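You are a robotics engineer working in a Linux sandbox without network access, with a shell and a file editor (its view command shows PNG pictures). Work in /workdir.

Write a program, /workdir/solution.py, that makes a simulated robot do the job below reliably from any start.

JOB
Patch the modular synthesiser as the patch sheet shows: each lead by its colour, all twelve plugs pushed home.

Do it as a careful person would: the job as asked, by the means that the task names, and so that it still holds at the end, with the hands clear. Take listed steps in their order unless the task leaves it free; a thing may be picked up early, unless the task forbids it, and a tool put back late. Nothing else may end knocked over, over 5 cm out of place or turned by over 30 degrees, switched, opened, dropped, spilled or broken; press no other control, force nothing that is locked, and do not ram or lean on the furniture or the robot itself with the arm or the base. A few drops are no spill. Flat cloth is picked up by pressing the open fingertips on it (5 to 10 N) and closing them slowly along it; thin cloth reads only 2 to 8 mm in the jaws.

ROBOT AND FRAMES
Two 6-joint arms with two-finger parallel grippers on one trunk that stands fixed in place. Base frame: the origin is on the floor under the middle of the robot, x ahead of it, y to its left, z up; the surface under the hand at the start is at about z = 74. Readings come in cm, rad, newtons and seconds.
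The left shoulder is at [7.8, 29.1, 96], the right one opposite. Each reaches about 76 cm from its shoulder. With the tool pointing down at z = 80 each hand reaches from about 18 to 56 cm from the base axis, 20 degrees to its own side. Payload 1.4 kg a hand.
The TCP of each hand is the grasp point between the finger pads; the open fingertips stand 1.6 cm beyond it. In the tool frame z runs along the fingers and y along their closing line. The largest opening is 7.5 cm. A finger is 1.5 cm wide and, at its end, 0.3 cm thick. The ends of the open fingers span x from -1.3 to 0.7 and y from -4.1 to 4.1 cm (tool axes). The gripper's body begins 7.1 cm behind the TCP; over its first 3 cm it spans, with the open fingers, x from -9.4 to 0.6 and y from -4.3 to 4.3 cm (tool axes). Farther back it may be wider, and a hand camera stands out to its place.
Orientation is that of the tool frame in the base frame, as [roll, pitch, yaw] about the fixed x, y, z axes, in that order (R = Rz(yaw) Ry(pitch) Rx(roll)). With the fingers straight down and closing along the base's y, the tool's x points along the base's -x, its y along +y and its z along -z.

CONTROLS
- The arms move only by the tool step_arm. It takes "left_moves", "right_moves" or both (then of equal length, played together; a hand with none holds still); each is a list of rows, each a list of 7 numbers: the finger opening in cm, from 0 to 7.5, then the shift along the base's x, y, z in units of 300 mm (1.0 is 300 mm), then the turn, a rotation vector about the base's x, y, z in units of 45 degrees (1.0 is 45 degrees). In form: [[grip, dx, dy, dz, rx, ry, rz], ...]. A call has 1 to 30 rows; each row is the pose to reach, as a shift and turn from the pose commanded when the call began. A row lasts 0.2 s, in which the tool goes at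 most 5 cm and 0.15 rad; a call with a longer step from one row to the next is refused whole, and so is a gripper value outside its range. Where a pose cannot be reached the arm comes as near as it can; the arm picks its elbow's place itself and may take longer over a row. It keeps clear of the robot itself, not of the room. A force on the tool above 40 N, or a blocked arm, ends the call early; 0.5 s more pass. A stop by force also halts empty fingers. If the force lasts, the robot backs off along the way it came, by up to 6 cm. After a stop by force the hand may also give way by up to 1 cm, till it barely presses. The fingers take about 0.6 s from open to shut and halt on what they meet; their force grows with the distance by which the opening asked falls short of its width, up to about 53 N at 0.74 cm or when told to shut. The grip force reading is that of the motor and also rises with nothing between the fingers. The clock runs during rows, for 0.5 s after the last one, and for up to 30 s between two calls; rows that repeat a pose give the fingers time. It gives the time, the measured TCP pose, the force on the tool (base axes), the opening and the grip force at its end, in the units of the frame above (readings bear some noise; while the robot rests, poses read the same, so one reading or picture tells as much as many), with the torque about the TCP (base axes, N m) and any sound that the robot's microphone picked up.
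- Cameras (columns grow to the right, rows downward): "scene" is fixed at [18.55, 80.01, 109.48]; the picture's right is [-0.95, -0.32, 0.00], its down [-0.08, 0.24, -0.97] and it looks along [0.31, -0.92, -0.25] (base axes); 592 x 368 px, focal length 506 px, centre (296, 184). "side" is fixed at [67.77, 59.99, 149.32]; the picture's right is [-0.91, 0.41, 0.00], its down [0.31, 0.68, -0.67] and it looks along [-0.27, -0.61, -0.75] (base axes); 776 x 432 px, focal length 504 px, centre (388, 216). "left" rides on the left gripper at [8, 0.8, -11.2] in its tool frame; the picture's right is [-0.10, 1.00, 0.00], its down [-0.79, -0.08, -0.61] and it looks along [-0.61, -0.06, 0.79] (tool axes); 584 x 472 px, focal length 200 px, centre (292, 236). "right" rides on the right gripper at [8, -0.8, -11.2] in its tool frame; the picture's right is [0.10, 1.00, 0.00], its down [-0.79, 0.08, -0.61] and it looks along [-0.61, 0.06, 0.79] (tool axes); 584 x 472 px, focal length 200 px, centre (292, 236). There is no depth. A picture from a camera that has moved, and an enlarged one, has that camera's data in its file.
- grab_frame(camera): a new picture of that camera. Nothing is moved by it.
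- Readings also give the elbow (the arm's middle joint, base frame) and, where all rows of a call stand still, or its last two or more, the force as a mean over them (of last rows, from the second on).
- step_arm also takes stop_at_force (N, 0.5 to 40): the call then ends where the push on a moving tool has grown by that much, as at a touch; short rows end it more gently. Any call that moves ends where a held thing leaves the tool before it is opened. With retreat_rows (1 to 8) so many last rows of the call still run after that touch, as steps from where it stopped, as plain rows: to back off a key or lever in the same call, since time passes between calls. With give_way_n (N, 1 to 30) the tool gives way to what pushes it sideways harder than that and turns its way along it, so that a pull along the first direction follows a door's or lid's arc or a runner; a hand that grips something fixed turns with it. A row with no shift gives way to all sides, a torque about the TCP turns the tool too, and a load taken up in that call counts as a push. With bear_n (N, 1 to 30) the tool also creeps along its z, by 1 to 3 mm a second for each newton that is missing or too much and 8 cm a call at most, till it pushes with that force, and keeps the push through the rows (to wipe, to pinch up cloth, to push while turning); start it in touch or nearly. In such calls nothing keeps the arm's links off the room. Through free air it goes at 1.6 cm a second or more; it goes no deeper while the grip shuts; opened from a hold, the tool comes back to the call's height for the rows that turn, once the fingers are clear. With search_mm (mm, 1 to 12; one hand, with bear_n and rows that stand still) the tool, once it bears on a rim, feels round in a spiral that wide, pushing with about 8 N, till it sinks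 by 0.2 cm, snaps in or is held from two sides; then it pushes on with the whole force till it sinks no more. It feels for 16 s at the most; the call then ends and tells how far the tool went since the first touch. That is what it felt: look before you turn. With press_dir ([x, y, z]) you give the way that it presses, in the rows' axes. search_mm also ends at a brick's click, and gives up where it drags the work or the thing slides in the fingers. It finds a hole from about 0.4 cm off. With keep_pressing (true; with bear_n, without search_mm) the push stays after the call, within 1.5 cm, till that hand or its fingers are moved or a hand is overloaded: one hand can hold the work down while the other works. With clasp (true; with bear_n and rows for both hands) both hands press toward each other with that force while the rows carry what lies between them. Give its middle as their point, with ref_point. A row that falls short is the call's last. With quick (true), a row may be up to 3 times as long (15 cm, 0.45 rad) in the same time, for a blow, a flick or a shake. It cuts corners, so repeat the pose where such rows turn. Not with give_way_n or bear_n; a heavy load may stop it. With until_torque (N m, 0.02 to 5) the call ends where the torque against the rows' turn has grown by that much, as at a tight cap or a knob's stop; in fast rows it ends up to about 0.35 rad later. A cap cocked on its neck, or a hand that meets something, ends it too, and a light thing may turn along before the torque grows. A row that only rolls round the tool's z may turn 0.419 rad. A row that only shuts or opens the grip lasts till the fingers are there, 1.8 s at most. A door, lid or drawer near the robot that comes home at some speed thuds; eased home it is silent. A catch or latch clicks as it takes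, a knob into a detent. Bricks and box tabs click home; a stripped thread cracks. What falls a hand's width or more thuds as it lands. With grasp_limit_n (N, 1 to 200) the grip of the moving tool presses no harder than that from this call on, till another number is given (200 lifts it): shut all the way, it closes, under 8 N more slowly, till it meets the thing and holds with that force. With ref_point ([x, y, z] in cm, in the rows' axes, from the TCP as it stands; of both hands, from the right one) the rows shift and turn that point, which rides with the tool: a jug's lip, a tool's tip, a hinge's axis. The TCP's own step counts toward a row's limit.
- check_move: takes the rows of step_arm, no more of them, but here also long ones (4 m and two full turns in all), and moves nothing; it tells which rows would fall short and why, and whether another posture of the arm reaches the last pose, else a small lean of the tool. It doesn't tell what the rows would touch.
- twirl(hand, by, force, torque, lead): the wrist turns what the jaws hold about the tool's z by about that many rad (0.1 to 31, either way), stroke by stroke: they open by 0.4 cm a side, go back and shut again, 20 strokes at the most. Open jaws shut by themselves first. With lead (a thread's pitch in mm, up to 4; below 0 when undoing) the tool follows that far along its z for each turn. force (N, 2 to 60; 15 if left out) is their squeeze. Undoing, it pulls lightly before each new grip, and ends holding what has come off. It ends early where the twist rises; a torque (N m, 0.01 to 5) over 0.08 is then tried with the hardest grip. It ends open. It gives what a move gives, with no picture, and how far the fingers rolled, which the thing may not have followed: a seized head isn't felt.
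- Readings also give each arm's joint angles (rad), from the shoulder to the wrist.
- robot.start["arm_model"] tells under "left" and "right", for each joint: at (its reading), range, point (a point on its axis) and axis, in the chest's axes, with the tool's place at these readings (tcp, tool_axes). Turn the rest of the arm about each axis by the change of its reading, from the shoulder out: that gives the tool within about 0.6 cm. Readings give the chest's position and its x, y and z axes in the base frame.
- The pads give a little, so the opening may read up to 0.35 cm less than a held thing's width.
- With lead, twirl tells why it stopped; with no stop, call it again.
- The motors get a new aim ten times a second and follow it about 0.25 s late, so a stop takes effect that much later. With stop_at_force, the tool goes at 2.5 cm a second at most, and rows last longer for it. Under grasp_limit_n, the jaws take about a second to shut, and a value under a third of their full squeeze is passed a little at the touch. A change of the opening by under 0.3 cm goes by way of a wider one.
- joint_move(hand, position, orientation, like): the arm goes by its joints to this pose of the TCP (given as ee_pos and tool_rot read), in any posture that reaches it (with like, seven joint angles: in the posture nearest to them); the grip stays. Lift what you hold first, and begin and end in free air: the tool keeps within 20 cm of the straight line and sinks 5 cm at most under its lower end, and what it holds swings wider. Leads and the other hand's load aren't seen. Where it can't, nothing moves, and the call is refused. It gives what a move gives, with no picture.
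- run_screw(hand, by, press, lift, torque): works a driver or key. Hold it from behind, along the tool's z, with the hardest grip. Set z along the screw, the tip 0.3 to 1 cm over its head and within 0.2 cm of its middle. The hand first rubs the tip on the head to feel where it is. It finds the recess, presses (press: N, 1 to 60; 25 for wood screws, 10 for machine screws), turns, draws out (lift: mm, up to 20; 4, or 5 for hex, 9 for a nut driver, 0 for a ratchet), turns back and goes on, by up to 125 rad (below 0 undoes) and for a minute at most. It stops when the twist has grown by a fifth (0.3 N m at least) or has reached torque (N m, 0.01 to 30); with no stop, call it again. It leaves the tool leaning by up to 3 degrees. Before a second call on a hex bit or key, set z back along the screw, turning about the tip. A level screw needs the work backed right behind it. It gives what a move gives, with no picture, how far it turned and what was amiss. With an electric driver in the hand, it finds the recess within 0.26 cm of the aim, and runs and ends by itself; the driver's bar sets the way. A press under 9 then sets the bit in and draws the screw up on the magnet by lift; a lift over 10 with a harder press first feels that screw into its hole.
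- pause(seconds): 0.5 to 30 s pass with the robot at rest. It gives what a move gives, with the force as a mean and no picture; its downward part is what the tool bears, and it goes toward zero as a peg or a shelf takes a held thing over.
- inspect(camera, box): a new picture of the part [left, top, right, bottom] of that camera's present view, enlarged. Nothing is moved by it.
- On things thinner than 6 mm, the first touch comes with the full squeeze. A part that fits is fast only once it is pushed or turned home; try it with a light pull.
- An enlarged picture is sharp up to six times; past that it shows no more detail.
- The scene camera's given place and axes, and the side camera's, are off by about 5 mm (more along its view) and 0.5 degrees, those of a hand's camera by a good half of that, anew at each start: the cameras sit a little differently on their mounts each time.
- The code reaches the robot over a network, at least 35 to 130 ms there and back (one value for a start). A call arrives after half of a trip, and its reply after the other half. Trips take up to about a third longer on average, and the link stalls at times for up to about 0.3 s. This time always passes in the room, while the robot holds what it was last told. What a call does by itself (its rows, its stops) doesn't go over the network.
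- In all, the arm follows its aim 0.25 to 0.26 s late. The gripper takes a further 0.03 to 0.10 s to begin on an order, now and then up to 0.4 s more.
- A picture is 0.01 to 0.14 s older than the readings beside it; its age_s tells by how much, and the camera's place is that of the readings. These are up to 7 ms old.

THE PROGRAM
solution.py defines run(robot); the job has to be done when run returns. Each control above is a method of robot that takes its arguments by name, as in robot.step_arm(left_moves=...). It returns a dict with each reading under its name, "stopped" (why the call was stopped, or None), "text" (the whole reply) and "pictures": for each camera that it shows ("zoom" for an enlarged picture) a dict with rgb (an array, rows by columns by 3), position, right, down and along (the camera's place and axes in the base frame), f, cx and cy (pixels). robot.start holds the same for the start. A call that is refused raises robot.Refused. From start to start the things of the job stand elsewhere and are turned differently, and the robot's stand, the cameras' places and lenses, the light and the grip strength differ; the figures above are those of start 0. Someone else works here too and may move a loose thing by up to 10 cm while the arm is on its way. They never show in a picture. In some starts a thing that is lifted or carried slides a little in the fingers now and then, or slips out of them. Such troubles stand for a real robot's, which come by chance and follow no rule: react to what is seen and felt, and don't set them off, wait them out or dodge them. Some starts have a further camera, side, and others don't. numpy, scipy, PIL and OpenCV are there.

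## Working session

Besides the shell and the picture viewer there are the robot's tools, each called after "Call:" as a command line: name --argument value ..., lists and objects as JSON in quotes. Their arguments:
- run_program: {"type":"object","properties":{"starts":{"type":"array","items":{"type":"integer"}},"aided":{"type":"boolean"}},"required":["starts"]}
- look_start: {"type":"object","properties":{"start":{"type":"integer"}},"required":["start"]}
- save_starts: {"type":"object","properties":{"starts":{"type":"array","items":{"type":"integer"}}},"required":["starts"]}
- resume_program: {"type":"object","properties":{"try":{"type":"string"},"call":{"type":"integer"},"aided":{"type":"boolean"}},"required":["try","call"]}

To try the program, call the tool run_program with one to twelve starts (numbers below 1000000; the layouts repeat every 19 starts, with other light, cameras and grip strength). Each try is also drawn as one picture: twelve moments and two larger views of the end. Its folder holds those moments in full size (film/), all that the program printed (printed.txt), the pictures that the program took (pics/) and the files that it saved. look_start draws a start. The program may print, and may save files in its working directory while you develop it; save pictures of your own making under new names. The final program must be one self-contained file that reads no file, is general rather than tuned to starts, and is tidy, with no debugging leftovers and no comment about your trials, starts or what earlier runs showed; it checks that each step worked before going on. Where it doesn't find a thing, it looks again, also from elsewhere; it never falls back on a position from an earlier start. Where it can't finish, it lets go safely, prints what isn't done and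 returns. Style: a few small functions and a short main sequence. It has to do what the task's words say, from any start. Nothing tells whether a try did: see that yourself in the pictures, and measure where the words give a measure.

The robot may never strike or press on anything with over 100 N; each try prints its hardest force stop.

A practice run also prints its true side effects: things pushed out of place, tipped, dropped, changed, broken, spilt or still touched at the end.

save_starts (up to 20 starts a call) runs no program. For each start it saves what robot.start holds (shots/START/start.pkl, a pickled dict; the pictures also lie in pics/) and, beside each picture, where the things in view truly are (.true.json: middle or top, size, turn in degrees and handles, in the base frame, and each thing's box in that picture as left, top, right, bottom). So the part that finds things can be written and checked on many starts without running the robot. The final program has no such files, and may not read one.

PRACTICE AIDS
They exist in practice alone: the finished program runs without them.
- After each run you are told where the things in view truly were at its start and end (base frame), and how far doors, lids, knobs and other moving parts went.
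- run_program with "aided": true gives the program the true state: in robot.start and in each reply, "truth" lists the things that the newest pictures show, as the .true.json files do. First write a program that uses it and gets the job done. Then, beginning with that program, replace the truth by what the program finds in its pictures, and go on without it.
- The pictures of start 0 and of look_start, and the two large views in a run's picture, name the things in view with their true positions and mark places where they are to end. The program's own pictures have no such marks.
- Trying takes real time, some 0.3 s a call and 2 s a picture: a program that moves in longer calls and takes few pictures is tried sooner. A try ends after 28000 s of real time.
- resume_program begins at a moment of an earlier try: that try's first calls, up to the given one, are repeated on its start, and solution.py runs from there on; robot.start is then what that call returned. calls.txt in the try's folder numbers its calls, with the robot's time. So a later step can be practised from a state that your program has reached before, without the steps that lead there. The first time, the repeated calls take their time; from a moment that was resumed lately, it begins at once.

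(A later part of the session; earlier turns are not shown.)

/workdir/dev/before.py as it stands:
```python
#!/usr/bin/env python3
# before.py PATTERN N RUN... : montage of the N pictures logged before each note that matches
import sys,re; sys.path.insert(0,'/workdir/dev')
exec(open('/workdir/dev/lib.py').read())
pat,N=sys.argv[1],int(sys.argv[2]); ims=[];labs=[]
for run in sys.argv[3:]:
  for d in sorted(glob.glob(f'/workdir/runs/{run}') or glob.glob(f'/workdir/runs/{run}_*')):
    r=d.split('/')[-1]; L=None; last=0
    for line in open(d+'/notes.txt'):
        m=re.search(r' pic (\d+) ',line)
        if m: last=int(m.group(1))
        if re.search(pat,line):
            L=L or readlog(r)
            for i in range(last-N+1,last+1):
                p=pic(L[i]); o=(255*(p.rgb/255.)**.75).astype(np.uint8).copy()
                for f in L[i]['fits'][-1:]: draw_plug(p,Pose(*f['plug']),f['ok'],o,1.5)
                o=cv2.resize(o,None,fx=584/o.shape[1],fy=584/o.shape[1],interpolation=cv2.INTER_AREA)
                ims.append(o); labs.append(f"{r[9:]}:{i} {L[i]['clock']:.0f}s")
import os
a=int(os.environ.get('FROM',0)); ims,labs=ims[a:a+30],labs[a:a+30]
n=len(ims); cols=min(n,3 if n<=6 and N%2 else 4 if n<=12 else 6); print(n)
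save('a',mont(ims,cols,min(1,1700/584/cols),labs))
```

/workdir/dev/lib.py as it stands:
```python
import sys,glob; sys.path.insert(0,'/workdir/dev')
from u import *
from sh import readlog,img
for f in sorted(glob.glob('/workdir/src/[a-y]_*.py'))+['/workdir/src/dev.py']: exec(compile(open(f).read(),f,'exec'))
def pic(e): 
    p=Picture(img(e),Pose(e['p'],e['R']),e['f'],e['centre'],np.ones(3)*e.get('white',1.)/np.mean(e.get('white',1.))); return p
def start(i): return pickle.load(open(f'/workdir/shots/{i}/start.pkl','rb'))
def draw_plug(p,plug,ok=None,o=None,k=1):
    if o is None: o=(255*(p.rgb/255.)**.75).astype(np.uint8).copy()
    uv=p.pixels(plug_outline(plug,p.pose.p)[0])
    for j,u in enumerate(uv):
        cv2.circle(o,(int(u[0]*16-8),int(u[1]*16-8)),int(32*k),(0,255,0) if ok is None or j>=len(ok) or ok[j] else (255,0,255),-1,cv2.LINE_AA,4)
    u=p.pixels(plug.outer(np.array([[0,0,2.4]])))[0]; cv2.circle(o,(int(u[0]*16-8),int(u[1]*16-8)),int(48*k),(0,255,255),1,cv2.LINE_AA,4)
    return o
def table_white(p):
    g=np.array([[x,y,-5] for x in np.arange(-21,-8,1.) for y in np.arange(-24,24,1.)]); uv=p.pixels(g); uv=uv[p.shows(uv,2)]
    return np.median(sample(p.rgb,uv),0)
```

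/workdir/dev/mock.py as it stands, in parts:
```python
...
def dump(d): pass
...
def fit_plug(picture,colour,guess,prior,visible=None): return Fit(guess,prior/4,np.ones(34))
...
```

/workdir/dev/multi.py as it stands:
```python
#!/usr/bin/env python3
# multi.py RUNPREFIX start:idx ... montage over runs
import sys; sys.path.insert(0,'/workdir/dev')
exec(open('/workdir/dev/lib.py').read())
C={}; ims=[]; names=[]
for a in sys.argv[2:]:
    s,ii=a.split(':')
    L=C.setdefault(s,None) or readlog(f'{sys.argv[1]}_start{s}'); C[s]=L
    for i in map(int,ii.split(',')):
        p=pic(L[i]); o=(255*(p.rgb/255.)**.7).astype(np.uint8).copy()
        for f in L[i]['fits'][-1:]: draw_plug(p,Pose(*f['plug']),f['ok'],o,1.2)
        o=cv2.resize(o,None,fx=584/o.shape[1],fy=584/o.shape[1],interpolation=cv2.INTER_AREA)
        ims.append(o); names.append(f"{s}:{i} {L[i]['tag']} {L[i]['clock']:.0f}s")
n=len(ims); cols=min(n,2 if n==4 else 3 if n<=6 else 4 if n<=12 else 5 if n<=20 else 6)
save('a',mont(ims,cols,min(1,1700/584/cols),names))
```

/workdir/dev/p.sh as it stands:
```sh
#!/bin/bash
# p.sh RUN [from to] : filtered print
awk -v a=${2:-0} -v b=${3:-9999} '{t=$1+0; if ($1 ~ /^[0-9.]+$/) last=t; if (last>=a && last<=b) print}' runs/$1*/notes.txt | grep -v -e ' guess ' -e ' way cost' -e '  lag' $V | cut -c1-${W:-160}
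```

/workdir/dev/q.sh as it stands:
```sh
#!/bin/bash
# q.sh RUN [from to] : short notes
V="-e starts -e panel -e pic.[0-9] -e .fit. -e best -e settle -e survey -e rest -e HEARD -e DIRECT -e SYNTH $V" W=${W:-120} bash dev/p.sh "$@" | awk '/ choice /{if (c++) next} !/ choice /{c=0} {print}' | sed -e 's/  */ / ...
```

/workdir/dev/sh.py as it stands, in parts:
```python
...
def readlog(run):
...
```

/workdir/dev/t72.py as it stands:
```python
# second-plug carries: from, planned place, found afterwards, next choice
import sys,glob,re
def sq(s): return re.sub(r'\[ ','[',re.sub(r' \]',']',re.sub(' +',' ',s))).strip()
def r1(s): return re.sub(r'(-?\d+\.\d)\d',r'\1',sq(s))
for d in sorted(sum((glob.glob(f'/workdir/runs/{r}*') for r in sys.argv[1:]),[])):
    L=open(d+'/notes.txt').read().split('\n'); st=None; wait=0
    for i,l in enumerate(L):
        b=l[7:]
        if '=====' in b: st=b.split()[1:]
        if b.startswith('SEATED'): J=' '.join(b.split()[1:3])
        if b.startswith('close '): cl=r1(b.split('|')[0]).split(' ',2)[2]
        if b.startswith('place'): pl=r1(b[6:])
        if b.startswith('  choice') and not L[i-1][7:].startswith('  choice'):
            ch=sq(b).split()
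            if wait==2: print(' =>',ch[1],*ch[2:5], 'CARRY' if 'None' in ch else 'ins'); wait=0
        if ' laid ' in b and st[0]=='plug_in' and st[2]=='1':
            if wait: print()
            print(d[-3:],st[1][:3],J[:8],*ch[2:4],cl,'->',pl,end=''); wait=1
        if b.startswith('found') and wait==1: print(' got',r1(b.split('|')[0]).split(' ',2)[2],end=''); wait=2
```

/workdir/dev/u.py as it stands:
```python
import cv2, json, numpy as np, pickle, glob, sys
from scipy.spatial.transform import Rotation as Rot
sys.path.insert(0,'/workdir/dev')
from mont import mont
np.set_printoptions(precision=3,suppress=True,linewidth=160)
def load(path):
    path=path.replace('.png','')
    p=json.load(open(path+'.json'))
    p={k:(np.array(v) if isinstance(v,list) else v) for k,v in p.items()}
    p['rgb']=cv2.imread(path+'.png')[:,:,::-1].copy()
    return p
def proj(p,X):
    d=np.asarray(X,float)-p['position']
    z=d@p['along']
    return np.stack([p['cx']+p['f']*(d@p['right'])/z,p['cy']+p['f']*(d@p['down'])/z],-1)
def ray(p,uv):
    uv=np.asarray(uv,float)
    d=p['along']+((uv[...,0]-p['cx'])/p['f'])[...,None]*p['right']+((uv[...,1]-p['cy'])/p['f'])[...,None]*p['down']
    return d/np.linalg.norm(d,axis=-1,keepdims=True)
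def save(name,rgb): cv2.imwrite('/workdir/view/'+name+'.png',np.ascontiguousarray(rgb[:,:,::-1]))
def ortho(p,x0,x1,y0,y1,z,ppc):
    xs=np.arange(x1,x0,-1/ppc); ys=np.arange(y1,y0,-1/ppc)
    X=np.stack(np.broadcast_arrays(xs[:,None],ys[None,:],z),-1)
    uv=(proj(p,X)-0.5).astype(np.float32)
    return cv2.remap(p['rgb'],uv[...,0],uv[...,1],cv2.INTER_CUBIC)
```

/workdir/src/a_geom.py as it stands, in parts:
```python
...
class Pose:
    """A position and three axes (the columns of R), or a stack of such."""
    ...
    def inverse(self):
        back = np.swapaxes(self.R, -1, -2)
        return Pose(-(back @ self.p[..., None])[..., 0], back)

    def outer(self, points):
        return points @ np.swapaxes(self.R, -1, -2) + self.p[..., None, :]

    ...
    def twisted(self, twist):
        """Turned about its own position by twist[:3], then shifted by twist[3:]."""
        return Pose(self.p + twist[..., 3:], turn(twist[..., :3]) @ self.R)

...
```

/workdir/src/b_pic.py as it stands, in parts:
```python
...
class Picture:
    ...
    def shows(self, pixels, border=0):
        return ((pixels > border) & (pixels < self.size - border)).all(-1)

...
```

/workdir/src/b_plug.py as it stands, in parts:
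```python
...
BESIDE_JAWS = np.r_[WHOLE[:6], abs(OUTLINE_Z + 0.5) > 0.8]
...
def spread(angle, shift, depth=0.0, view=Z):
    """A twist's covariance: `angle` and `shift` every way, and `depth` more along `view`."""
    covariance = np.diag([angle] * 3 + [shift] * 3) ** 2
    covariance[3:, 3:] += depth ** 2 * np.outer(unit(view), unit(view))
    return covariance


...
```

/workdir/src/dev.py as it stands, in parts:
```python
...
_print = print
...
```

View /workdir/view/a.png

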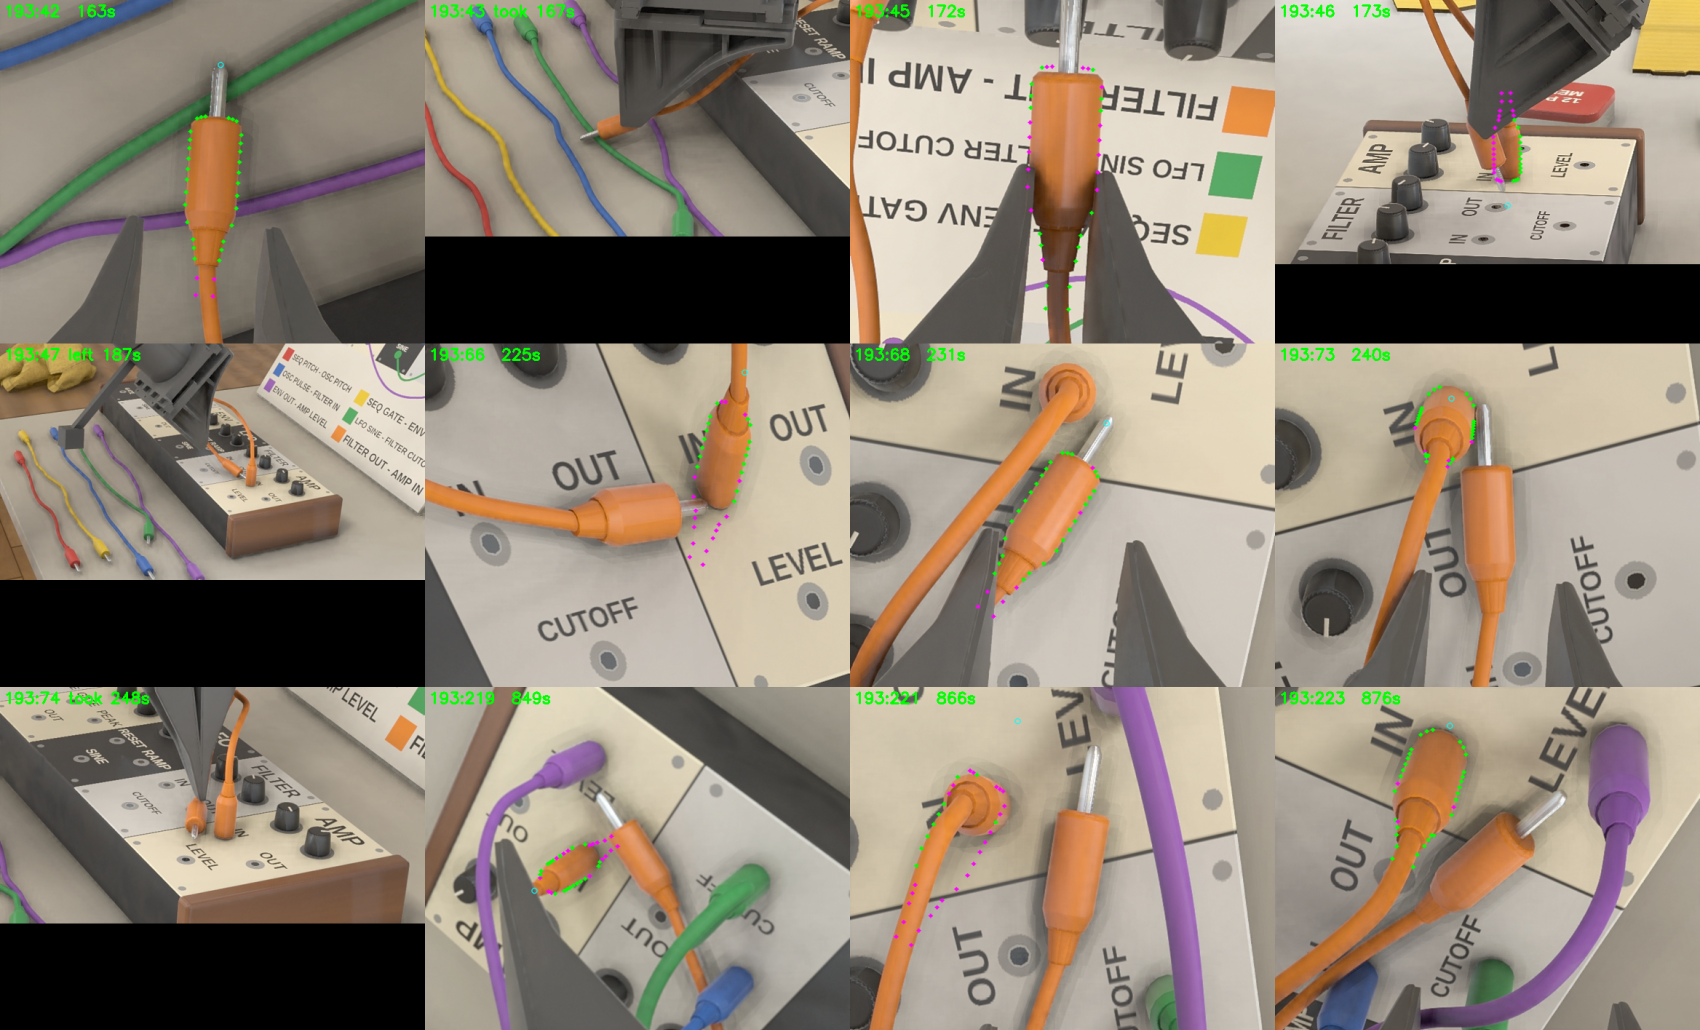

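```bash
cd /workdir; V="-e short -e way -e guess -e lag -e lying -e closeview -e lean -e heights -e CYCLE -e pushed -e from.side -e in.hand" bash dev/q.sh 023_start191 700 1140 | grep -v "purple" | cut -c1-140 | grep -v -e ^.......held; grep "pic [0-9]" runs/023_start191/notes.txt | awk '($1>770 && $1<930) || ($1>1020) {printf "%d:%s:%s%s ", $1,$3,substr($4,1,2),($5=="real"?"":":"$5)}'
```

```text
 747.1 STOP  6 (right hand): blocked
 751.1 SEATED FILTER CUTOFF green [-3.4 -10.5 1.] [0. -0. -1.] | err [0.6 -0.77 -0.1] tilt 0/0
 751.1 ===== plug_in green 1
 762.8 found green [-7.61 -1.51 -4.06] [0.82 0.54 -0.21] | err [0.54 -0.97 0.34] tilt 78/90
 762.8 choice 6.3 l phi52 tilt1 skew0 e0.75 aside-0.02 gap1.36 fault0.00 m6.3 tr0.00 LFO SINE [-7.61 -1.51 -4.06]
 776.6 close green [-7.99 -1.38 -4.33] [0.8 0.6 0.] | err [0.45 -0.97 -0.23] tilt 90/105
 776.6 choice 7.4 l phi62 tilt4 skew0 e0.61 aside-0.07 gap0.90 fault0.00 m6.2 tr0.00 LFO SINE [-7.99 -1.38 -4.33]
 779.8 close green [-7.93 -1.18 -4.4] [0.77 0.63 -0.1] | err [0.6 -0.88 -0.3] tilt 84/104
 791.7 width 0.18 [0.24 -0.18 -0.25]
 794.5 PRINT green: the jaws didn't close on the plug alone
 794.5 ===== plug_in green 1
 797.4 found green [-8.58 -4.55 -4.4] [0.99 0.12 -0.] | err [0.51 -0.79 0.] tilt 90/90
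 797.4 choice 6.5 l phi58 tilt0 skew0 e0.59 aside0.01 gap0.74 fault0.00 m5.6 tr0.00 LFO SINE [-8.58 -4.55 -4.4]
 801.6 close green [-8.59 -4.56 -4.32] [0.99 0.13 -0.] | err [0.51 -0.8 0.08] tilt 90/90
 807.0 width 1.04 [0.29 0.16 -0.02]
 853.9 ASTRAY 7.8 [-0.87 1.45 0.46 1.51 0.59 -2.04] [-0.88 1.38 0.43 1.44 0.61 -2.06]
 854.8 HALTED [-0.08 5.4 2. 26.71 -6.34 0.3] 0.8999999999999773 None
 854.8 place [-18.34 -9.19 -4.4] [-0.82 -0.58 0.] 2.5
 860.6 ASTRAY 5.6 [-0.82 1.36 0.6 1.17 -0.21 -1.49] [-0.8 1.33 0.57 1.11 -0.17 -1.51]
 861.4 HALTED [-3.88 2.27 13.81 18.34 -13.73 3.24] 0.7999999999999545 None
 871.5 ===== plug_in green 1
 883.3 found green [-11.49 -13.1 -4.39] [-0.93 0.38 -0.] | err [0.86 -1.44 -0.69] tilt 90/65
 883.3 place [-18.12 -2. -4.4] [-0.64 0.77 0.] 2.9
 883.3 place [-18.12 -2. -4.4] [-0.64 0.77 0.] 2.9
 883.3 place [-18.12 -2. -4.4] [-0.64 0.77 0.] 2.9
 883.3 place [-18.12 -2. -4.4] [-0.64 0.77 0.] 3.9
 883.3 place [-18.12 -2. -4.4] [-0.64 0.77 0.] 3.9
 883.3 place [-18.12 -2. -4.4] [-0.64 0.77 0.] 3.9
 883.3 choice 3.0 NECK l phi133 tilt1 skew0 e0.60 aside-0.05 gap1.57 fault0.00 m3.9 tr0.00 None [-11.49 -13.1 -4.39]
 900.6 ASTRAY 6.2 [-1.01 1.11 0.98 0.41 0.5 -0.52] [-0.96 1.08 0.97 0.43 0.57 -0.5]
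 901.4 HALTED [-4.06 3.95 -4.5 -8.62 -29.96 -4.61] 0.7999999999999545 None
 904.8 ===== plug_in green 1
 909.0 found green [-11.76 -12.45 -3.93] [-0.89 0.09 -0.44] | err [0.68 -0.9 -0.23] tilt 64/66
 909.0 place [-18.12 -2. -4.4] [-0.64 0.77 0.] 2.9
 909.0 place [-18.12 -2. -4.4] [-0.64 0.77 0.] 2.9
 909.0 place [-18.12 -2. -4.4] [-0.64 0.77 0.] 2.9
 909.0 place [-18.12 -2. -4.4] [-0.64 0.77 0.] 3.9
 909.0 place [-18.12 -19. -4.4] [-0.64 -0.77 0.] 3.9
 909.0 place [-18.12 -2. -4.4] [-0.64 0.77 0.] 3.9
 909.0 choice 4.5 NECK r phi91 tilt0 skew0 e0.75 aside0.01 gap1.37 fault0.00 m4.0 tr0.00 None [-11.76 -12.45 -3.93]
 926.9 PRINT green: the green plug isn't where it was seen
 932.7 choice 7.4 r phi59 tilt0 skew0 e0.60 aside-0.01 gap0.79 fault0.00 m6.2 tr0.00 AMP LEVEL [-12.05 -19.22 -4.4]
 946.8 width 1.07 [-0.71 -0.5 -0.19]
 966.1 STOP  6 (right hand): blocked
 974.7 choice 5.5 r phi68 tilt15 skew0 e0.59 aside0.05 gap0.71 fault0.00 m4.3 tr0.00 ENV OUT [-9.2 11.4 -4.4]
 984.5 width 1.08 [0.27 0.07 0.06]
1001.0 STOP  6 (right hand): blocked
1003.9 STOP  9 (right hand): blocked
1015.9 ===== plug_in green 1
1041.0 found green [-11.82 -7.22 -4.37] [-0.85 0.53 -0.] | err [0.57 -0.79 -0.17] tilt 90/96
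1041.0 place [-18.12 -2. -4.4] [-0.64 0.77 0.] 2.9
1041.0 place [-18.12 -2. -4.4] [-0.64 0.77 0.] 2.9
1041.0 place [-18.12 -2. -4.4] [-0.64 0.77 0.] 2.9
1041.0 place [-18.12 -2. -4.4] [-0.64 0.77 0.] 3.9
1041.0 place [-18.12 -2. -4.4] [-0.64 0.77 0.] 3.9
1041.0 place [-18.12 -19. -4.4] [-0.64 -0.77 0.] 3.9
1041.0 choice 4.2 r phi116 tilt0 skew0 e0.60 aside-0.00 gap1.99 fault0.00 m4.8 tr0.00 None [-11.82 -7.22 -4.37]
1049.0 PRINT green: the green plug isn't where it was seen
1049.0 ===== plug_in green 1
1077.4 PRINT green: no loose green plug is in view
1083.1 ===== plug_in green 1
1109.4 PRINT green: no loose green plug is in view
1109.4 ===== plug_in green 1
1112.9 found green [-11.91 -7.21 -4.21] [-0.7 0.54 -0.47] | err [0.49 -0.78 -0.01] tilt 62/96
1112.9 place [-18.12 -2. -4.4] [-0.64 0.77 0.] 2.9
1112.9 place [-18.12 -2. -4.4] [-0.64 0.77 0.] 2.9
1112.9 place [-18.12 -19. -4.4] [-0.64 -0.77 0.] 3.9
1112.9 place [-18.12 -19. -4.4] [-0.64 -0.77 0.] 3.9
1112.9 choice 6.6 r phi85 tilt0 skew0 e0.72 aside-0.01 gap1.56 fault0.00 m4.7 tr0.00 None [-11.91 -7.21 -4.21]
1129.5 PRINT green: the green plug isn't where it was seen
776:179:le 776:180:le 779:181:le 779:182:le 791:183:si:took 794:184:si:trouble 797:185:le 797:186:le 801:187:le 801:188:le 807:189:si:took 815:190:le 815:191:le 817:192:sc 854:193:si:trouble 871:194:sc 877:195:ri 877:196:ri 877:197:ri 877:198:ri 883:199:ri 883:200:ri 901:201:si:trouble 909:202:le 909:203:le 909:204:le 926:205:ri 926:206:ri 926:207:si:trouble 1020:235:ri 1020:236:ri 1020:237:ri 1020:238:ri 1023:239:ri 1023:240:ri 1023:241:ri 1023:242:ri 1027:243:ri 1027:244:ri 1027:245:ri 1035:246:ri 1041:247:ri 1041:248:ri 1041:249:ri 1041:250:ri 1049:251:ri 1049:252:ri 1049:253:si:trouble 1052:254:ri 1052:255:ri 1052:256:ri 1052:257:ri 1052:258:ri 1056:259:ri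 1056:260:ri 1056:261:ri 1059:262:ri 1059:263:ri 1059:264:ri 1059:265:ri 1069:266:ri 1069:267:ri 1072:268:ri 1072:269:ri 1072:270:ri 1077:271:ri 1077:272:si:trouble 1083:273:sc 1088:274:le 1088:275:le 1088:276:le 1088:277:le 1093:278:le 1093:279:le 1093:280:le 1093:281:le 1097:282:le 1097:283:le 1097:284:le 1097:285:le 1101:286:le 1104:287:le 1104:288:le 1104:289:le 1104:290:le 1109:291:le 1109:292:si:trouble 1112:293:le 1112:294:le 1112:295:le 1129:296:ri 1129:297:ri 1129:298:si:trouble 1132:299:ri 1132:300:ri 1132:301:ri 1132:302:ri 1132:303:ri 1136:304:ri 1136:305:ri 
```

```bash
cd /workdir; python3 dev/multi.py 023 191:182,188,191,192,193,201,206,207,252,254,297,298; sed -n '/ 807.0 width/,/ 854.8/p' runs/023_start191/notes.txt | grep -v -e short -e "pic " -e panel -e fit | cut -c1-130 | head -40
```

```text
 807.0 width 1.04 [ 0.29  0.16 -0.02]
 808.7 way cost 0.5 (0.5) [0. 0. 3.] [0. 0. 0.]
 815.1   lag [ 1.8 -2.1  2.9 -5.9  0.8  0.4] [0.9, -1.5, -1.8]
 815.1   rest [  4.48 -10.4   17.52 -32.86  -0.2   11.61]
 815.8   lag [ 1.8 -2.1  2.8 -5.8  0.8  0.3] [0.4, -1.1, -0.6]
 815.8 in hand green [-3.71 -3.65  4.71] [-0.02  0.01 -1.  ] | err [ 0.66 -0.79  0.01] tilt 2/6
 817.6 from side green [-3.37 -3.51  3.67] [-0.33  0.02 -0.94] | err [ 0.39 -0.79 -0.13] tilt 19/5
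 817.6 held phi 78 [-0.19  0.04 -0.67]
 817.6 lean 2 gap 0.50 (-0.06)
 819.3 settle 0 [ 0.06 -0.04  0.38] [-0.33 -0.09 -0.05]
 820.5 settle 1 [0.05 0.04 0.09] [-0.39 -0.05  0.29]
 825.4   lag [ 1.1  0.2  2.6  6.  -2.9  1.8] [1.1, -2.5, 2.0]
 827.0   lag [ 0.1  4.8  4.1 20.6 -4.6  1.5] [1.4, 0.0, 7.5]
 827.0   CYCLE 0 [ 0.53 -0.01  1.23] [ 0.34 -0.12  0.86]
 828.8   lag [-0.8 -1.4  0.9  3.   0.3  0.1] [0.6, -1.5, -2.0]
 828.8   rest [ 0.18 -0.76 -2.19 14.91 -3.89  8.03]
 829.5   lag [-0.8 -1.4  0.9  3.   0.3  0.1] [1.9, -0.9, -1.9]
 830.7 settle 0 [-0.01  0.05 -0.25] [0.14 0.13 0.06]
 835.5   lag [ 0.7  0.1  2.1  8.2 -2.   0.3] [0.7, -1.2, 2.2]
 837.0   lag [ 0.4  4.9  4.1 20.8 -4.5  0.6] [1.2, 1.0, 8.4]
 837.0   CYCLE 1 [ 0.56 -0.01  1.21] [ 0.3  -0.15  0.84]
 838.8   rest [ -0.42   0.36   0.15 -12.68   1.65   8.22]
 840.7 settle 0 [ 0.07 -0.06 -0.08] [-0.05  0.03  0.04]
 845.5   lag [ 0.8 -0.5  3.9  6.3 -2.9 -0. ] [2.2, -1.5, 1.1]
 847.0   lag [ 0.4  4.6  4.2 22.2 -5.3 -0.2] [-0.4, -0.3, 8.2]
 847.0   CYCLE 2 [ 0.64 -0.09  1.25] [ 0.46 -0.16  0.86]
 849.0   lag [-0.9 -1.7  2.7 -1.   0.9 -1.5] [1.3, -1.6, -1.0]
 849.0   rest [-0.34 -3.18 15.   -9.28  1.12 -4.31]
 849.8   lag [-0.9 -1.7  2.8 -1.3  0.7 -1.4] [1.0, -1.0, -1.1]
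 849.8 way cost 1.2 (1.2) [-5.  0.  3.] [-5.  0. 18.]
 853.9   lag [ 3.7  5.3  3.2 12.9 -2.   4. ] [0.4, -1.0, 7.7]
 853.9 ASTRAY 7.8 [-0.87  1.45  0.46  1.51  0.59 -2.04] [-0.88  1.38  0.43  1.44  0.61 -2.06]
 854.8 HALTED [-0.08  5.4   2.   26.71 -6.34  0.3 ] 0.8999999999999773 None
```

View /workdir/view/a.png

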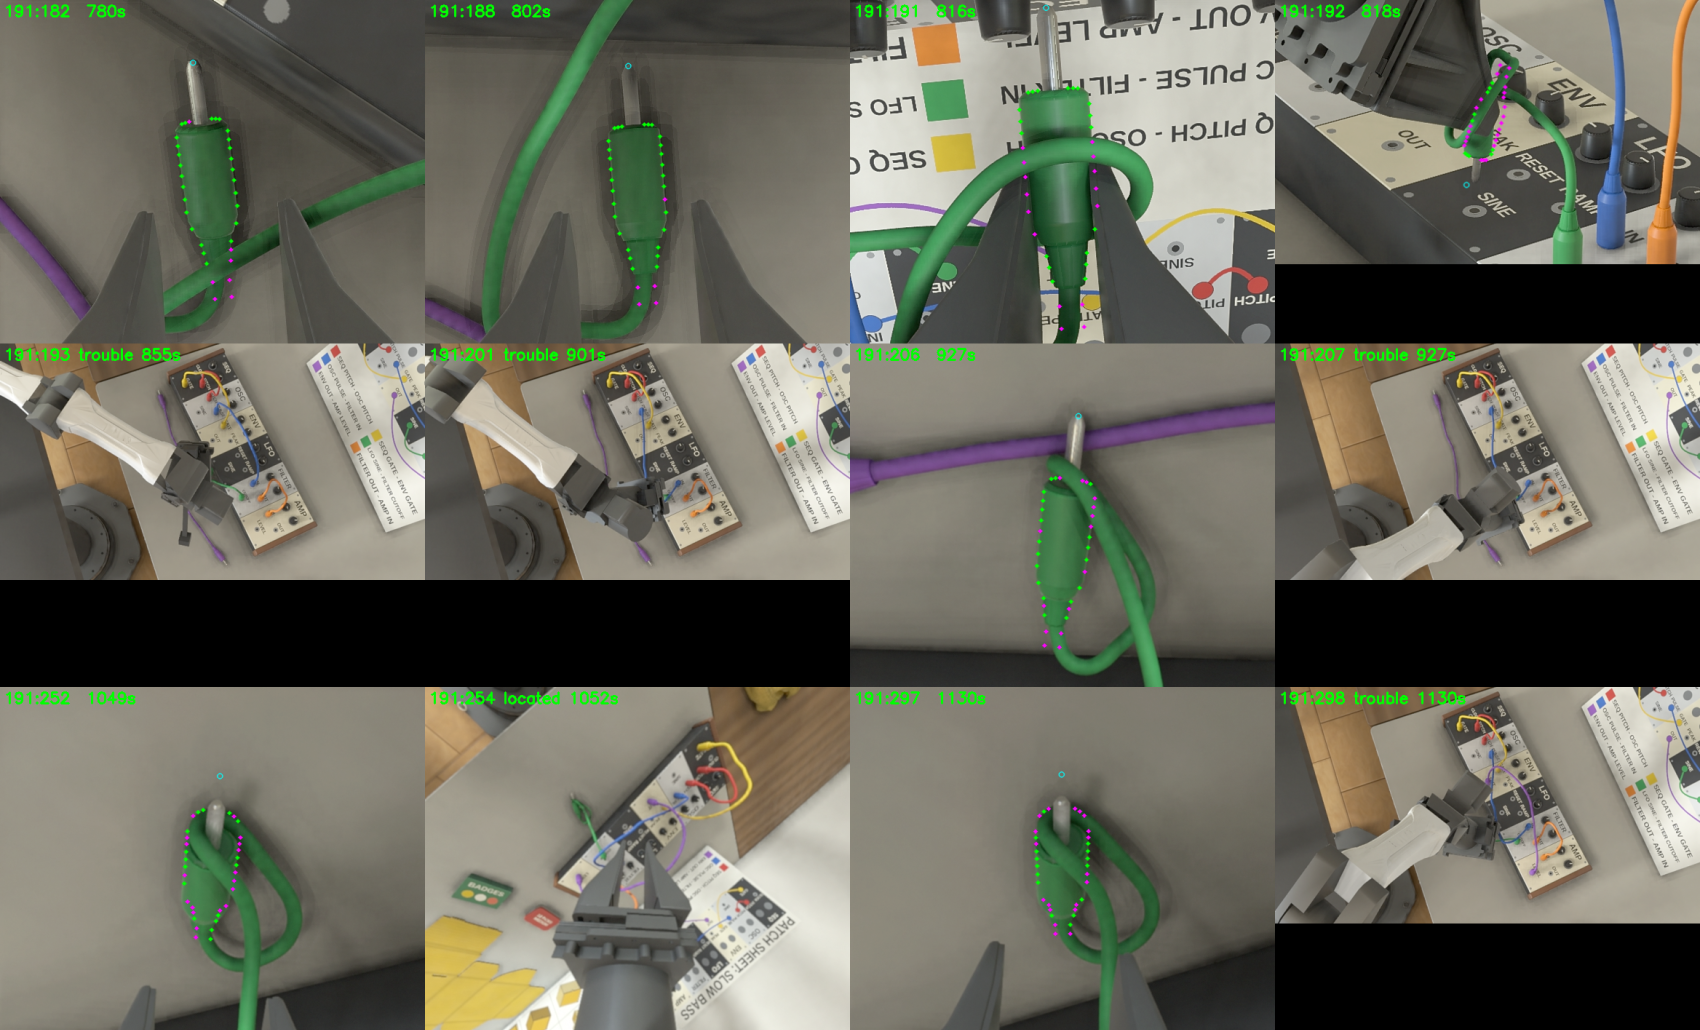

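```bash
cd /workdir; V="-e short -e way -e guess -e lag -e lying -e closeview -e lean -e heights -e CYCLE -e pushed -e from.side -e in.hand -e place.\\[ -e held.phi" bash dev/q.sh 023_start206 150 480 | cut -c1-130; python3 dev/t72.py 023 | tail -25 | cut -c1-170
```

```text
 153.8 SEATED FILTER OUT orange [0. -12.25 1.] [-0. 0. -1.]
 153.8 ===== plug_in orange 1
 157.4 found orange [-11.58 -21.87 -4.36] [-0.94 0.34 -0.]
 157.4 choice -0.4 r phi131 tilt0 skew0 e0.63 aside0.01 gap1.66 fault0.00 m4.7 tr0.00 None [-11.58 -21.87 -4.36]
 178.1 close orange [-11.29 -21.86 -4.16] [-0.92 0.22 -0.31]
 178.1 choice -0.6 r phi120 tilt0 skew0 e0.73 aside0.01 gap1.32 fault0.00 m4.9 tr0.00 None [-11.29 -21.86 -4.16]
 183.4 UNLOCATED
 188.4 close orange [-11.51 -21.8 -4.19] [-0.93 0.23 -0.3]
 193.6 width 1.05 [0.33 -0.09 0.37]
 195.4 PRINT orange: there is no place to lay the orange plug
 198.6 ===== plug_in orange 1
 204.0 found orange [-14.14 -21.95 -3.96] [-0.88 -0.04 -0.47]
 204.0 choice 3.7 l phi68 tilt-27 skew0 e0.70 aside0.32 gap1.12 fault0.00 m4.3 tr0.00 AMP IN [-14.14 -21.95 -3.96]
 221.4 close orange [-14.07 -22.02 -3.97] [-0.94 0.02 -0.35]
 231.8 width 0.0 [0.62 -1.67 0.33]
 235.5 PRINT orange: the jaws didn't close on the plug alone
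 242.4 ===== plug_in orange 1
 247.8 found orange [-14.15 -24.14 -4.4] [-0.98 0.2 0.]
 247.8 choice 0.0 r phi129 tilt0 skew0 e0.59 aside0.02 gap1.58 fault0.00 m4.7 tr0.00 None [-14.15 -24.14 -4.4]
 262.4 close orange [-13.53 -23.65 -4.07] [-0.93 -0.22 -0.29]
 262.4 choice -1.8 l phi115 tilt-6 skew-25 e0.62 aside0.08 gap1.41 fault0.00 m3.9 tr0.00 None [-13.53 -23.65 -4.07]
 280.3 UNLOCATED
 286.2 close orange [-14.08 -24. -3.93] [-0.91 -0.22 -0.34]
 291.4 width 1.05 [-0.01 0.09 -0.26]
 293.9 PRINT orange: there is no place to lay the orange plug
 297.9 ===== plug_in orange 1
 301.8 found orange [-15.21 -23.18 -4.4] [-1. 0.1 -0.]
 301.8 choice 2.3 PIN l phi139 tilt1 skew-15 e0.59 aside0.01 gap1.19 fault0.00 m2.5 tr0.00 None [-15.21 -23.18 -4.4]
 310.0 UNLOCATED
 316.7 close orange [-15.54 -23.05 -4.07] [-0.94 -0.2 -0.3]
 316.7 choice -1.3 NECK l phi119 tilt-9 skew-15 e0.70 aside0.12 gap1.76 fault0.00 m3.5 tr0.00 None [-15.54 -23.05 -4.
 321.8 UNLOCATED
 327.0 close orange [-15.27 -23.02 -4.2] [-0.94 -0.19 -0.29]
 335.0 width 0.94 [0.08 -0.09 0.54]
 347.4 ===== plug_in orange 1
 350.2 found orange [-15.79 -11.88 -3.72] [-0.79 0.39 -0.47]
 350.2 choice 7.2 l phi65 tilt-6 skew0 e0.61 aside0.07 gap2.75 fault0.00 m6.0 tr0.00 AMP IN [-15.79 -11.88 -3.72]
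 354.6 close orange [-15.91 -11.85 -3.82] [-0.8 0.38 -0.47]
 359.9 width 1.09 [-0.15 0.14 -0.09]
 390.7 STOP  6 (left hand): blocked
 395.4 SEATED AMP IN orange [0. -15.75 1.] [-0. 0. -1.]
 395.4 ===== plug_in red 0
 400.1 found red [-20.88 -8.83 -4.4] [-0.02 -1. -0.04] | err [-0.62 -0.34 0.] tilt 87/90
 400.1 found red [-20.61 17.63 -4.4] [0.01 1. 0.] | err [-0.59 -0.26 0.] tilt 90/90
 400.1 choice 7.4 l phi60 tilt0 skew0 e0.60 aside-0.01 gap0.83 fault0.00 m6.2 tr0.00 SEQ PITCH [-20.61 17.63 -4.4]
 407.3 close red [-20.62 17.71 -4.4] [0.01 1. -0.01] | err [-0.6 -0.18 0.] tilt 90/90
 412.9 width 1.06 [0.39 0.02 -0.13]
 434.6 STOP  5 (left hand): blocked
 439.2 SEATED SEQ PITCH red [0. 15.75 1.] [0. 0. -1.] | err [-0.57 -0.32 -0.] tilt 0/1
 439.2 ===== plug_in red 1
 443.6 found red [-11.71 6.63 -3.49] [-0.76 -0.17 -0.63] | err [-0.58 -0.34 0.01] tilt 51/55
 443.6 choice 7.7 l phi50 tilt0 skew0 e0.75 aside-0.01 gap0.70 fault0.00 m6.5 tr0.00 OSC PITCH [-11.71 6.63 -3.49]
 446.8 close red [-11.68 6.72 -3.63] [-0.76 -0.16 -0.64] | err [-0.55 -0.25 -0.13] tilt 50/55
 452.6 width 1.05 [0.04 0.05 -0.11]
 469.4 STOP  5 (left hand): blocked
 473.8 SEATED OSC PITCH red [0. 12.25 1.] [-0. -0. -1.] | err [-0.58 -0.28 -0.] tilt 0/1
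 473.8 ===== plug_in yellow 0
191 blu OSC PULS l phi-45 [-12.7 -16.2 -4.3] [-0.5 -0.8 -0.1] -> [-17.6 -8.9 -4.4] [-0.4 -0.9 0.] 3.2 got [-18.0 -9.7 -4.4] [-0.9 -0.3 -0.] => 4.5 l phi68 tilt-13 ins
192 ora FILTER O l phi67 [-12.9 -12.6 -3.8] [-0.6 0.6 -0.4] -> [-12.9 -4.7 -4.4] [-0.3 0.9 0.] -1.4 got [-12.0 -7.5 -3.9] [-0.4 0.7 -0.4] => 7.8 l phi62 tilt0 ins
192 pur ENV OUT l phi93 [-14.0 18.9 -4.3] [-0.8 -0.4 -0.] -> [-17.7 -16.9 -4.4] [-0.5 -0.8 0.] 3.2 got [-16.5 -13.8 -4.3] [0.0 -1. 0.] => 3.1 l phi-63 tilt-1 CARRY
192 pur ENV OUT l phi-63 [-16.4 -13.8 -4.3] [0.0 -1. 0.] -> [-18.8 -18.6 -4.4] [-0.5 -0.8 0.] 3.6 got [-17.0 -9.5 -3.9] [0.1 -0.9 -0.1] => 4.0 r phi68 tilt-30 ins
193 gre LFO SINE l phi123 [-10.7 -16.7 -3.9] [-0.8 0.4 -0.3] -> [-18.1 5. -4.4] [-0.6 0.7 0.] 2.9 got [-16.8 1.8 -4.4] [-0.2 0.9 -0.1] => 6.3 r phi53 tilt0 ins
195 pur AMP LEVE r phi-77 [-9.3 11.1 -4.4] [-0.2 0.9 -0.] -> [-16.9 5.8 -4.4] [-0.5 0.8 0.] 4.2 got [-17.3 5.9 -4.3] [-0.8 0.5 0.] => 4.9 r phi68 tilt10 ins
197 gre LFO SINE l phi68 [-15.0 -11.0 -4.2] [-0.9 0.3 -0.2] -> [-18.1 5. -4.4] [-0.6 0.7 0.] 3.9 got [-11.1 4.1 -4.3] [-0.0 1. -0.] => 6.1 l phi60 tilt7 ins
197 pur ENV OUT l phi-42 [-12.1 -25.9 -4.4] [-0.3 -0.9 0.0] -> [-16.9 -19.8 -4.4] [-0.5 -0.8 0.] 3.9 got [-17.1 -20.3 -4.4] [-0.8 -0.6 -0.] => 4.9 l phi68 tilt-10 ins
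202 blu FILTER I r phi-69 [-11.6 15.4 -4.3] [-0.5 0.8 -0.2] -> [-17.6 8.9 -4.4] [-0.7 0.7 0.] 4.3 got [-17.7 8.5 -4.4] [-0.9 0.2 0.] => 3.0 r phi131 tilt0 CARRY
202 blu FILTER I r phi131 [-17.5 8.5 -4.3] [-0.9 0.2 0.] -> [-17.6 8.9 -4.4] [-0.7 0.7 0.] 4.4 got [-17.8 9.1 -4.4] [-0.9 0.2 -0.] => 2.2 r phi91 tilt0 CARRY
202 blu FILTER I r phi91 [-17.8 9.1 -4.4] [-0.9 0.2 -0.] -> [-17.6 8.9 -4.4] [-0.7 0.7 0.] 5.6 got [-18. 9.1 -4.4] [-0.9 0.3 -0.] => 2.7 r phi68 tilt13 ins
202 pur AMP LEVE r phi98 [-11.0 7.7 -4.2] [-0.4 0.8 -0.0] -> [-16.9 5.8 -4.4] [-0.5 0.8 0.] 4.1 got [-16.7 5.6 -4.3] [-0.7 0.7 -0.] => 5.7 r phi68 tilt15 ins
203 blu OSC PULS l phi108 [-13.8 -14.9 -3.9] [-0.6 -0.7 -0.0] -> [-18.8 -4.4 -4.4] [-0.8 -0.5 0.] 2.5 got [-19.1 -4.2 -4.4] [-1. 0.0 -0.] => 7.1 l phi67 tilt0 ins
203 gre FILTER C r phi127 [-9.2 2.5 -3.8] [-0.7 -0.6 -0.3] -> [-18.1 -2. -4.4] [-0.6 0.7 0.] 2.6 got [-18.6 -2. -4.4] [-0.8 -0.4 -0.0] => 7.1 l phi68 tilt-3 ins
203 pur ENV OUT l phi89 [-13.3 -20.2 -4.3] [-0.7 -0.7 -0.] -> [-18.8 -18.6 -4.4] [-0.8 -0.5 0.] 2.7 got [-18.7 -19.0 -4.3] [-0.8 -0.5 -0.] => 6.5 l phi68 tilt-8 ins
204 blu FILTER I r phi-52 [-13.7 14.6 -4.2] [-0.6 0.7 -0.2] -> [-17.6 8.9 -4.4] [-0.4 0.9 0.] 3.8 got [-18.6 8.6 -4.4] [-0.9 0.3 0.] => 4.2 r phi68 tilt14 ins
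204 pur AMP LEVE r phi-71 [-10.7 11.1 -4.4] [-0.3 0.9 -0.] -> [-16.9 5.8 -4.4] [-0.5 0.8 0.] 4.2 got [-17.9 5.9 -4.4] [-0.8 0.5 0.] => 5.4 r phi67 tilt14 ins
205 ora AMP IN r phi68 [-6.9 -6.4 -2.9] [-0.2 -0.5 -0.7] -> [-14.1 -20.8 -4.4] [-0.5 -0.8 0.] -1.8 got [-12.3 -19.3 -4.4] [-0.3 -0.9 -0.] => 4.7 r phi68 tilt-18 ins
205 pur AMP LEVE r phi128 [-9.7 11.2 -4.4] [-0.3 0.9 0.] -> [-16.9 5.8 -4.4] [-0.5 0.8 0.] 3.9 got [-16.9 6.3 -4.3] [-0.8 0.5 -0.] => 4.1 r phi68 tilt13 ins
206 ora FILTER O NECK l [-15.2 -23.0 -4.2] [-0.9 -0.1 -0.2] -> [-15. -12.2 -4.4] [-0.9 -0.3 0.] -14.8 got [-15.7 -11.8 -3.7] [-0.7 0.3 -0.4] => 7.2 l phi65 tilt-6 ins
206 blu OSC PULS l phi-57 [-14.8 -14.2 -4.4] [-0.7 -0.7 -0.1] -> [-17.6 -8.9 -4.4] [-0.7 -0.7 0.] 4.3 got [-18.1 -8.9 -4.4] [-0.9 -0.3 -0.1] => 6.9 l phi68 tilt-5 ins
206 gre FILTER C r phi142 [-7.1 -1.4 -4.4] [-0.2 -0.9 -0.0] -> [-18.8 -17.6 -4.4] [-0.9 -0.4 0.] 2.3 got [-15.1 -14.1 -4.4] [0.7 -0.6 -0.] => 1.9 l phi-66 tilt0 CARRY
206 gre FILTER C l phi-66 [-14.8 -14.4 -4.4] [0.7 -0.6 0.] -> [-18.4 -10.5 -4.4] [-0.7 -0.6 0.] 3.0 got [-17.9 -9.7 -4.4] [0.1 -0.9 -0.] => 4.8 r phi63 tilt-13 ins
206 pur ENV OUT l phi-55 [-13.0 -18.2 -4.4] [-0.4 -0.9 0.] -> [-18.1 -14.1 -4.4] [-0.6 -0.7 0.] 2.7 got [-19. -14.6 -4.4] [-0.8 -0.5 -0.] => 6.6 l phi68 tilt-3 ins
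208 pur AMP LEVE r phi-43 [-9.3 12.1 -4.4] [-0.2 0.9 0.] -> [-16.9 5.8 -4.4] [-0.5 0.8 0.] 4.2 got [-17.3 6.2 -4.4] [-0.8 0.5 0.] => 4.4 r phi68 tilt11 ins
```

```bash
cd /workdir; cat dev/sh.py | head -30; cat > dev/t94.py <<'EOF'
# in-hand fits under other priors
exec(open('/workdir/dev/lib.py').read())
import os,re
def note(*a): pass
def fitlog(*a): pass
CASES='/tmp/inhand.pkl'
if not os.path.exists(CASES):
    C=[]
    for d in sorted(glob.glob('runs/02[013]_*')):
        if d[-12:] in('021_start108','021_start110'): continue
        L=readlog(os.path.basename(d)); N=open(d+'/notes.txt').read().split('\n')
        for i,l in enumerate(N):
            if 'in hand' in l:
                n=[int(x.split()[2]) for x in N[i-4:i] if ' pic ' in x][-1]; e=L[n]; t=re.findall(r'tilt \d+/(\d+)',l)
                side=[x for x in N[i:i+12] if x[7:].startswith('held phi')]
                if e['fits']: C.append((d[-12:],n,e,int(t[0]) if t else None,int(side[0].split()[3]) if side else None))
    pickle.dump(C,open(CASES,'wb'))
C=pickle.load(open(CASES,'rb')); out={}
for s,sh in eval(sys.argv[1]):
    R=[]
    for d,n,e,t,phi in C:
        f=e['fits'][0]; p=pic(e); T=Pose(*e['tool']); g=Pose(*f['guess']); closing=T.R[:,1]
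        cov=spread(0.025,0.25,0.25,g.R[:,2]); cov[:3,:3]+=s**2*np.outer(closing,closing)
        g=g.twisted(np.r_[sh*closing,0,0,0])
        fit=fit_plug(p,f['colour'],g,cov,BESIDE_JAWS); H=T.inverse()@fit.plug
        R.append((fit.shows(6),fit.fitting.sum(),np.degrees(np.arccos(abs(fit.plug.R[2,2])))-t if t is not None else np.nan,np.degrees(np.arctan2(H.R[0,2],H.R[2,2]))-phi if phi else np.nan))
    R=np.array(R,float); ok=R[:,0]>0
    _print(s,sh,len(R),'shows',ok.sum(),'fit %.2f'%R[:,1].mean(),'tilt err',np.nanpercentile(abs(R[ok,2]),[50,90,97]),'phi-side',np.nanpercentile(R[ok,3],[3,10,50,90,97]),[C[k][0][-3:]+':%d'%C[k][1] for k in np.where(~ok)[0]][:30])
EOF
python3 dev/t94.py "[(.13,0)]" | cut -c1-500; (python3 dev/t94.py "[(.2,0),(.3,.1)]" > /tmp/a0 & python3 dev/t94.py "[(.2,.1),(.13,.1)]" > /tmp/a1; wait); cat /tmp/a0 /tmp/a1 | cut -c1-330
```

```text
#!/usr/bin/env python3
# sh.py run [idx...|tag]  montage of logged pictures, with fits drawn
import sys; sys.path.insert(0,'/workdir/dev')
from u import *
def readall(run):
    L=[]
    with open(sorted(glob.glob(f'/workdir/runs/{run}/log.pkl') or glob.glob(f'/workdir/runs/{run}*/log.pkl'))[-1],'rb') as f:
        while True:
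            try: L.append(pickle.load(f))
            except (EOFError,pickle.UnpicklingError): break
    return L
def readlog(run):
    P=[]
    for e in readall(run):
        k=e.get('kind','pic')
        if k=='pic': e['fits']=[]; P.append(e)
        elif k=='re': P[e['n']].update(tag=e['tag'] or P[e['n']]['tag'],p0=P[e['n']]['p'],R0=P[e['n']]['R'],p=e['p'],R=e['R'],white=e['white'])
        elif k=='fit':
            n=e['n']
            while P[n]['f']!=e['f']: n-=1
            P[n]['fits'].append(e)
    return P
def img(e): return cv2.imdecode(e['rgb'],1)
if __name__=='__main__':
    __name__='x'; exec(open('/workdir/dev/lib.py').read())
    L=readlog(sys.argv[1]); idx=[]
    for a in sys.argv[2:]:
        if not a[0].isdigit(): idx+=[i for i,e in enumerate(L) if e['tag']==a]
        elif '-' in a: x,y=a.split('-'); idx+=range(int(x),min(len(L),int(y)+1))
        else: idx.append(int(a))
0.13 0 427 shows 400 fit 16.40 tilt err [1.52 5.08 8.06] phi-side [-9.71 -6.78 -2.73  0.77  2.23] ['103:64', '103:136', '106:74', 't95:123', 't95:132', 't95:216', 't98:44', 't98:66', 't99:45', 't99:55', '107:47', '109:164', '109:227', '113:40', '114:171', '115:55', '116:88', '190:175', '191:161', '193:45', '193:107', '195:56', '203:59', '203:97', '206:100', '206:119', '206:181']
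0.2 0 427 shows 392 fit 16.16 tilt err [ 1.67  5.3  10.19] phi-side [-11.75  -6.55  -2.31   2.49   5.64] ['100:123', '100:134', '101:92', '104:37', '104:125', '105:72', '105:149', '106:74', 't95:102', 't95:216', 't97:95', 't98:44', 't99:45', 't99:66', '107:93', '109:164', '111:206', '112:159', '113:40', '113:84', '113:197', '114
0.3 0.1 427 shows 393 fit 16.24 tilt err [ 1.83  6.14 15.76] phi-side [-11.94  -6.32  -2.08   4.    11.02] ['100:123', '100:144', '101:73', '101:92', '101:127', '103:77', '104:65', '104:125', '104:164', '105:149', 't95:216', 't97:95', 't99:45', '107:47', '107:83', '107:93', '109:118', '109:164', '109:227', '111:72', '113:40', '1
0.2 0.1 427 shows 409 fit 16.40 tilt err [1.63 5.4  8.44] phi-side [-9.27 -6.39 -1.61  3.91  9.07] ['102:47', '103:136', '106:74', 't95:123', 't96:190', 't97:95', 't99:55', '107:93', '109:72', '111:206', '112:40', '112:159', '113:40', '113:84', '114:171', '190:185', '191:164', '204:49']
0.13 0.1 427 shows 418 fit 16.45 tilt err [1.71 5.3  8.04] phi-side [-8.51 -5.29 -0.53  4.45  8.77] ['100:134', '103:136', 't95:242', 't97:95', '113:84', '116:88', '135:93', '191:161', '206:100']
```

```bash
cd /workdir; cat > dev/t95.py <<'EOF'
exec(open('/workdir/dev/t94.py').read().split("for s,sh in eval")[0])
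for s,shs in eval(sys.argv[1]):
    R=[]
    for d,n,e,t,phi in C:
        f=e['fits'][0]; p=pic(e); T=Pose(*e['tool']); g=Pose(*f['guess']); closing=T.R[:,1]
        cov=spread(0.025,0.25,0.25,g.R[:,2]); cov[:3,:3]+=s**2*np.outer(closing,closing)
        fit=max((fit_plug(p,f['colour'],g.twisted(np.r_[sh*closing,0,0,0]),cov,BESIDE_JAWS) for sh in shs),key=lambda f:f.fitting.sum()+f.fitting[:6].sum()); H=T.inverse()@fit.plug
        R.append((fit.shows(6),fit.fitting.sum(),np.degrees(np.arccos(abs(fit.plug.R[2,2])))-t if t is not None else np.nan,np.degrees(np.arctan2(H.R[0,2],H.R[2,2]))-phi if phi else np.nan))
    R=np.array(R,float); ok=R[:,0]>0
    _print(s,shs,len(R),'shows',ok.sum(),'fit %.2f'%R[:,1].mean(),'tilt err',np.nanpercentile(abs(R[ok,2]),[50,90,97]),'phi-side',np.nanpercentile(R[ok,3],[3,10,50,90,97]),[C[k][0][-3:]+':%d'%C[k][1] for k in np.where(~ok)[0]][:30])
EOF
(python3 dev/t95.py "[(.1,[.12]),(.1,[0,.2]),(.08,[0,.15,.3])]" > /tmp/a0 & python3 dev/t95.py "[(.13,[.16]),(.13,[.03,.22]),(.07,[.05,.25])]" > /tmp/a1; wait); cat /tmp/a0 /tmp/a1 | cut -c1-300
```

```text
0.1 [0.12] 427 shows 418 fit 16.34 tilt err [2.03 5.11 8.31] phi-side [-7.27 -3.99  0.92  4.92 10.35] ['100:134', '103:161', '105:72', 't98:44', '113:84', '116:88', '135:72', '204:49', '206:100']
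0.1 [0, 0.2] 427 shows 427 fit 17.02 tilt err [1.74 6.34 8.75] phi-side [-9.92 -5.9  -0.85  4.94  7.22] []
0.08 [0, 0.15, 0.3] 427 shows 427 fit 17.18 tilt err [2.29 7.19 9.96] phi-side [-9.14 -5.25  0.01  6.2  11.38] []
0.13 [0.16] 427 shows 421 fit 16.40 tilt err [1.89 5.71 9.22] phi-side [-7.91 -3.86  0.68  5.82 11.27] ['100:134', '103:136', '113:84', '113:197', '133:93', '204:49']
0.13 [0.03, 0.22] 427 shows 427 fit 17.06 tilt err [1.87 5.05 8.56] phi-side [-9.13 -5.33 -0.7   4.23  7.68] []
0.07 [0.05, 0.25] 427 shows 425 fit 16.90 tilt err [ 2.18  7.   10.05] phi-side [-8.54 -3.79  0.58  6.86 10.08] ['113:197', '191:161']
```

```bash
cd /workdir; grep -l "seated" dev/e*.py dev/before.py; cat dev/e11.py | head -50; tail -3 runs/023_start191/calls.txt | cut -c1-200; awk '$0 ~ /92[4-9]\./' runs/023_start191/calls.txt | cut -c1-120
```

```text
LIMIT = 420
def run(robot):
    rig = Rig(robot); RIG.append(rig)
    for arm in rig.arms: park(arm)
    find_synth(rig)
    gather(rig)
    print('gathered', {c: len(p) for c, p in rig.lying.items()})
832 1136.5 s inspect
833 1140.7 s step_arm
834 1141.4 s step_arm
649 926.9 s step_arm
650 927.0 s grab_frame
651 927.4 s inspect
652 927.9 s inspect
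653 928.9 s step_arm
```

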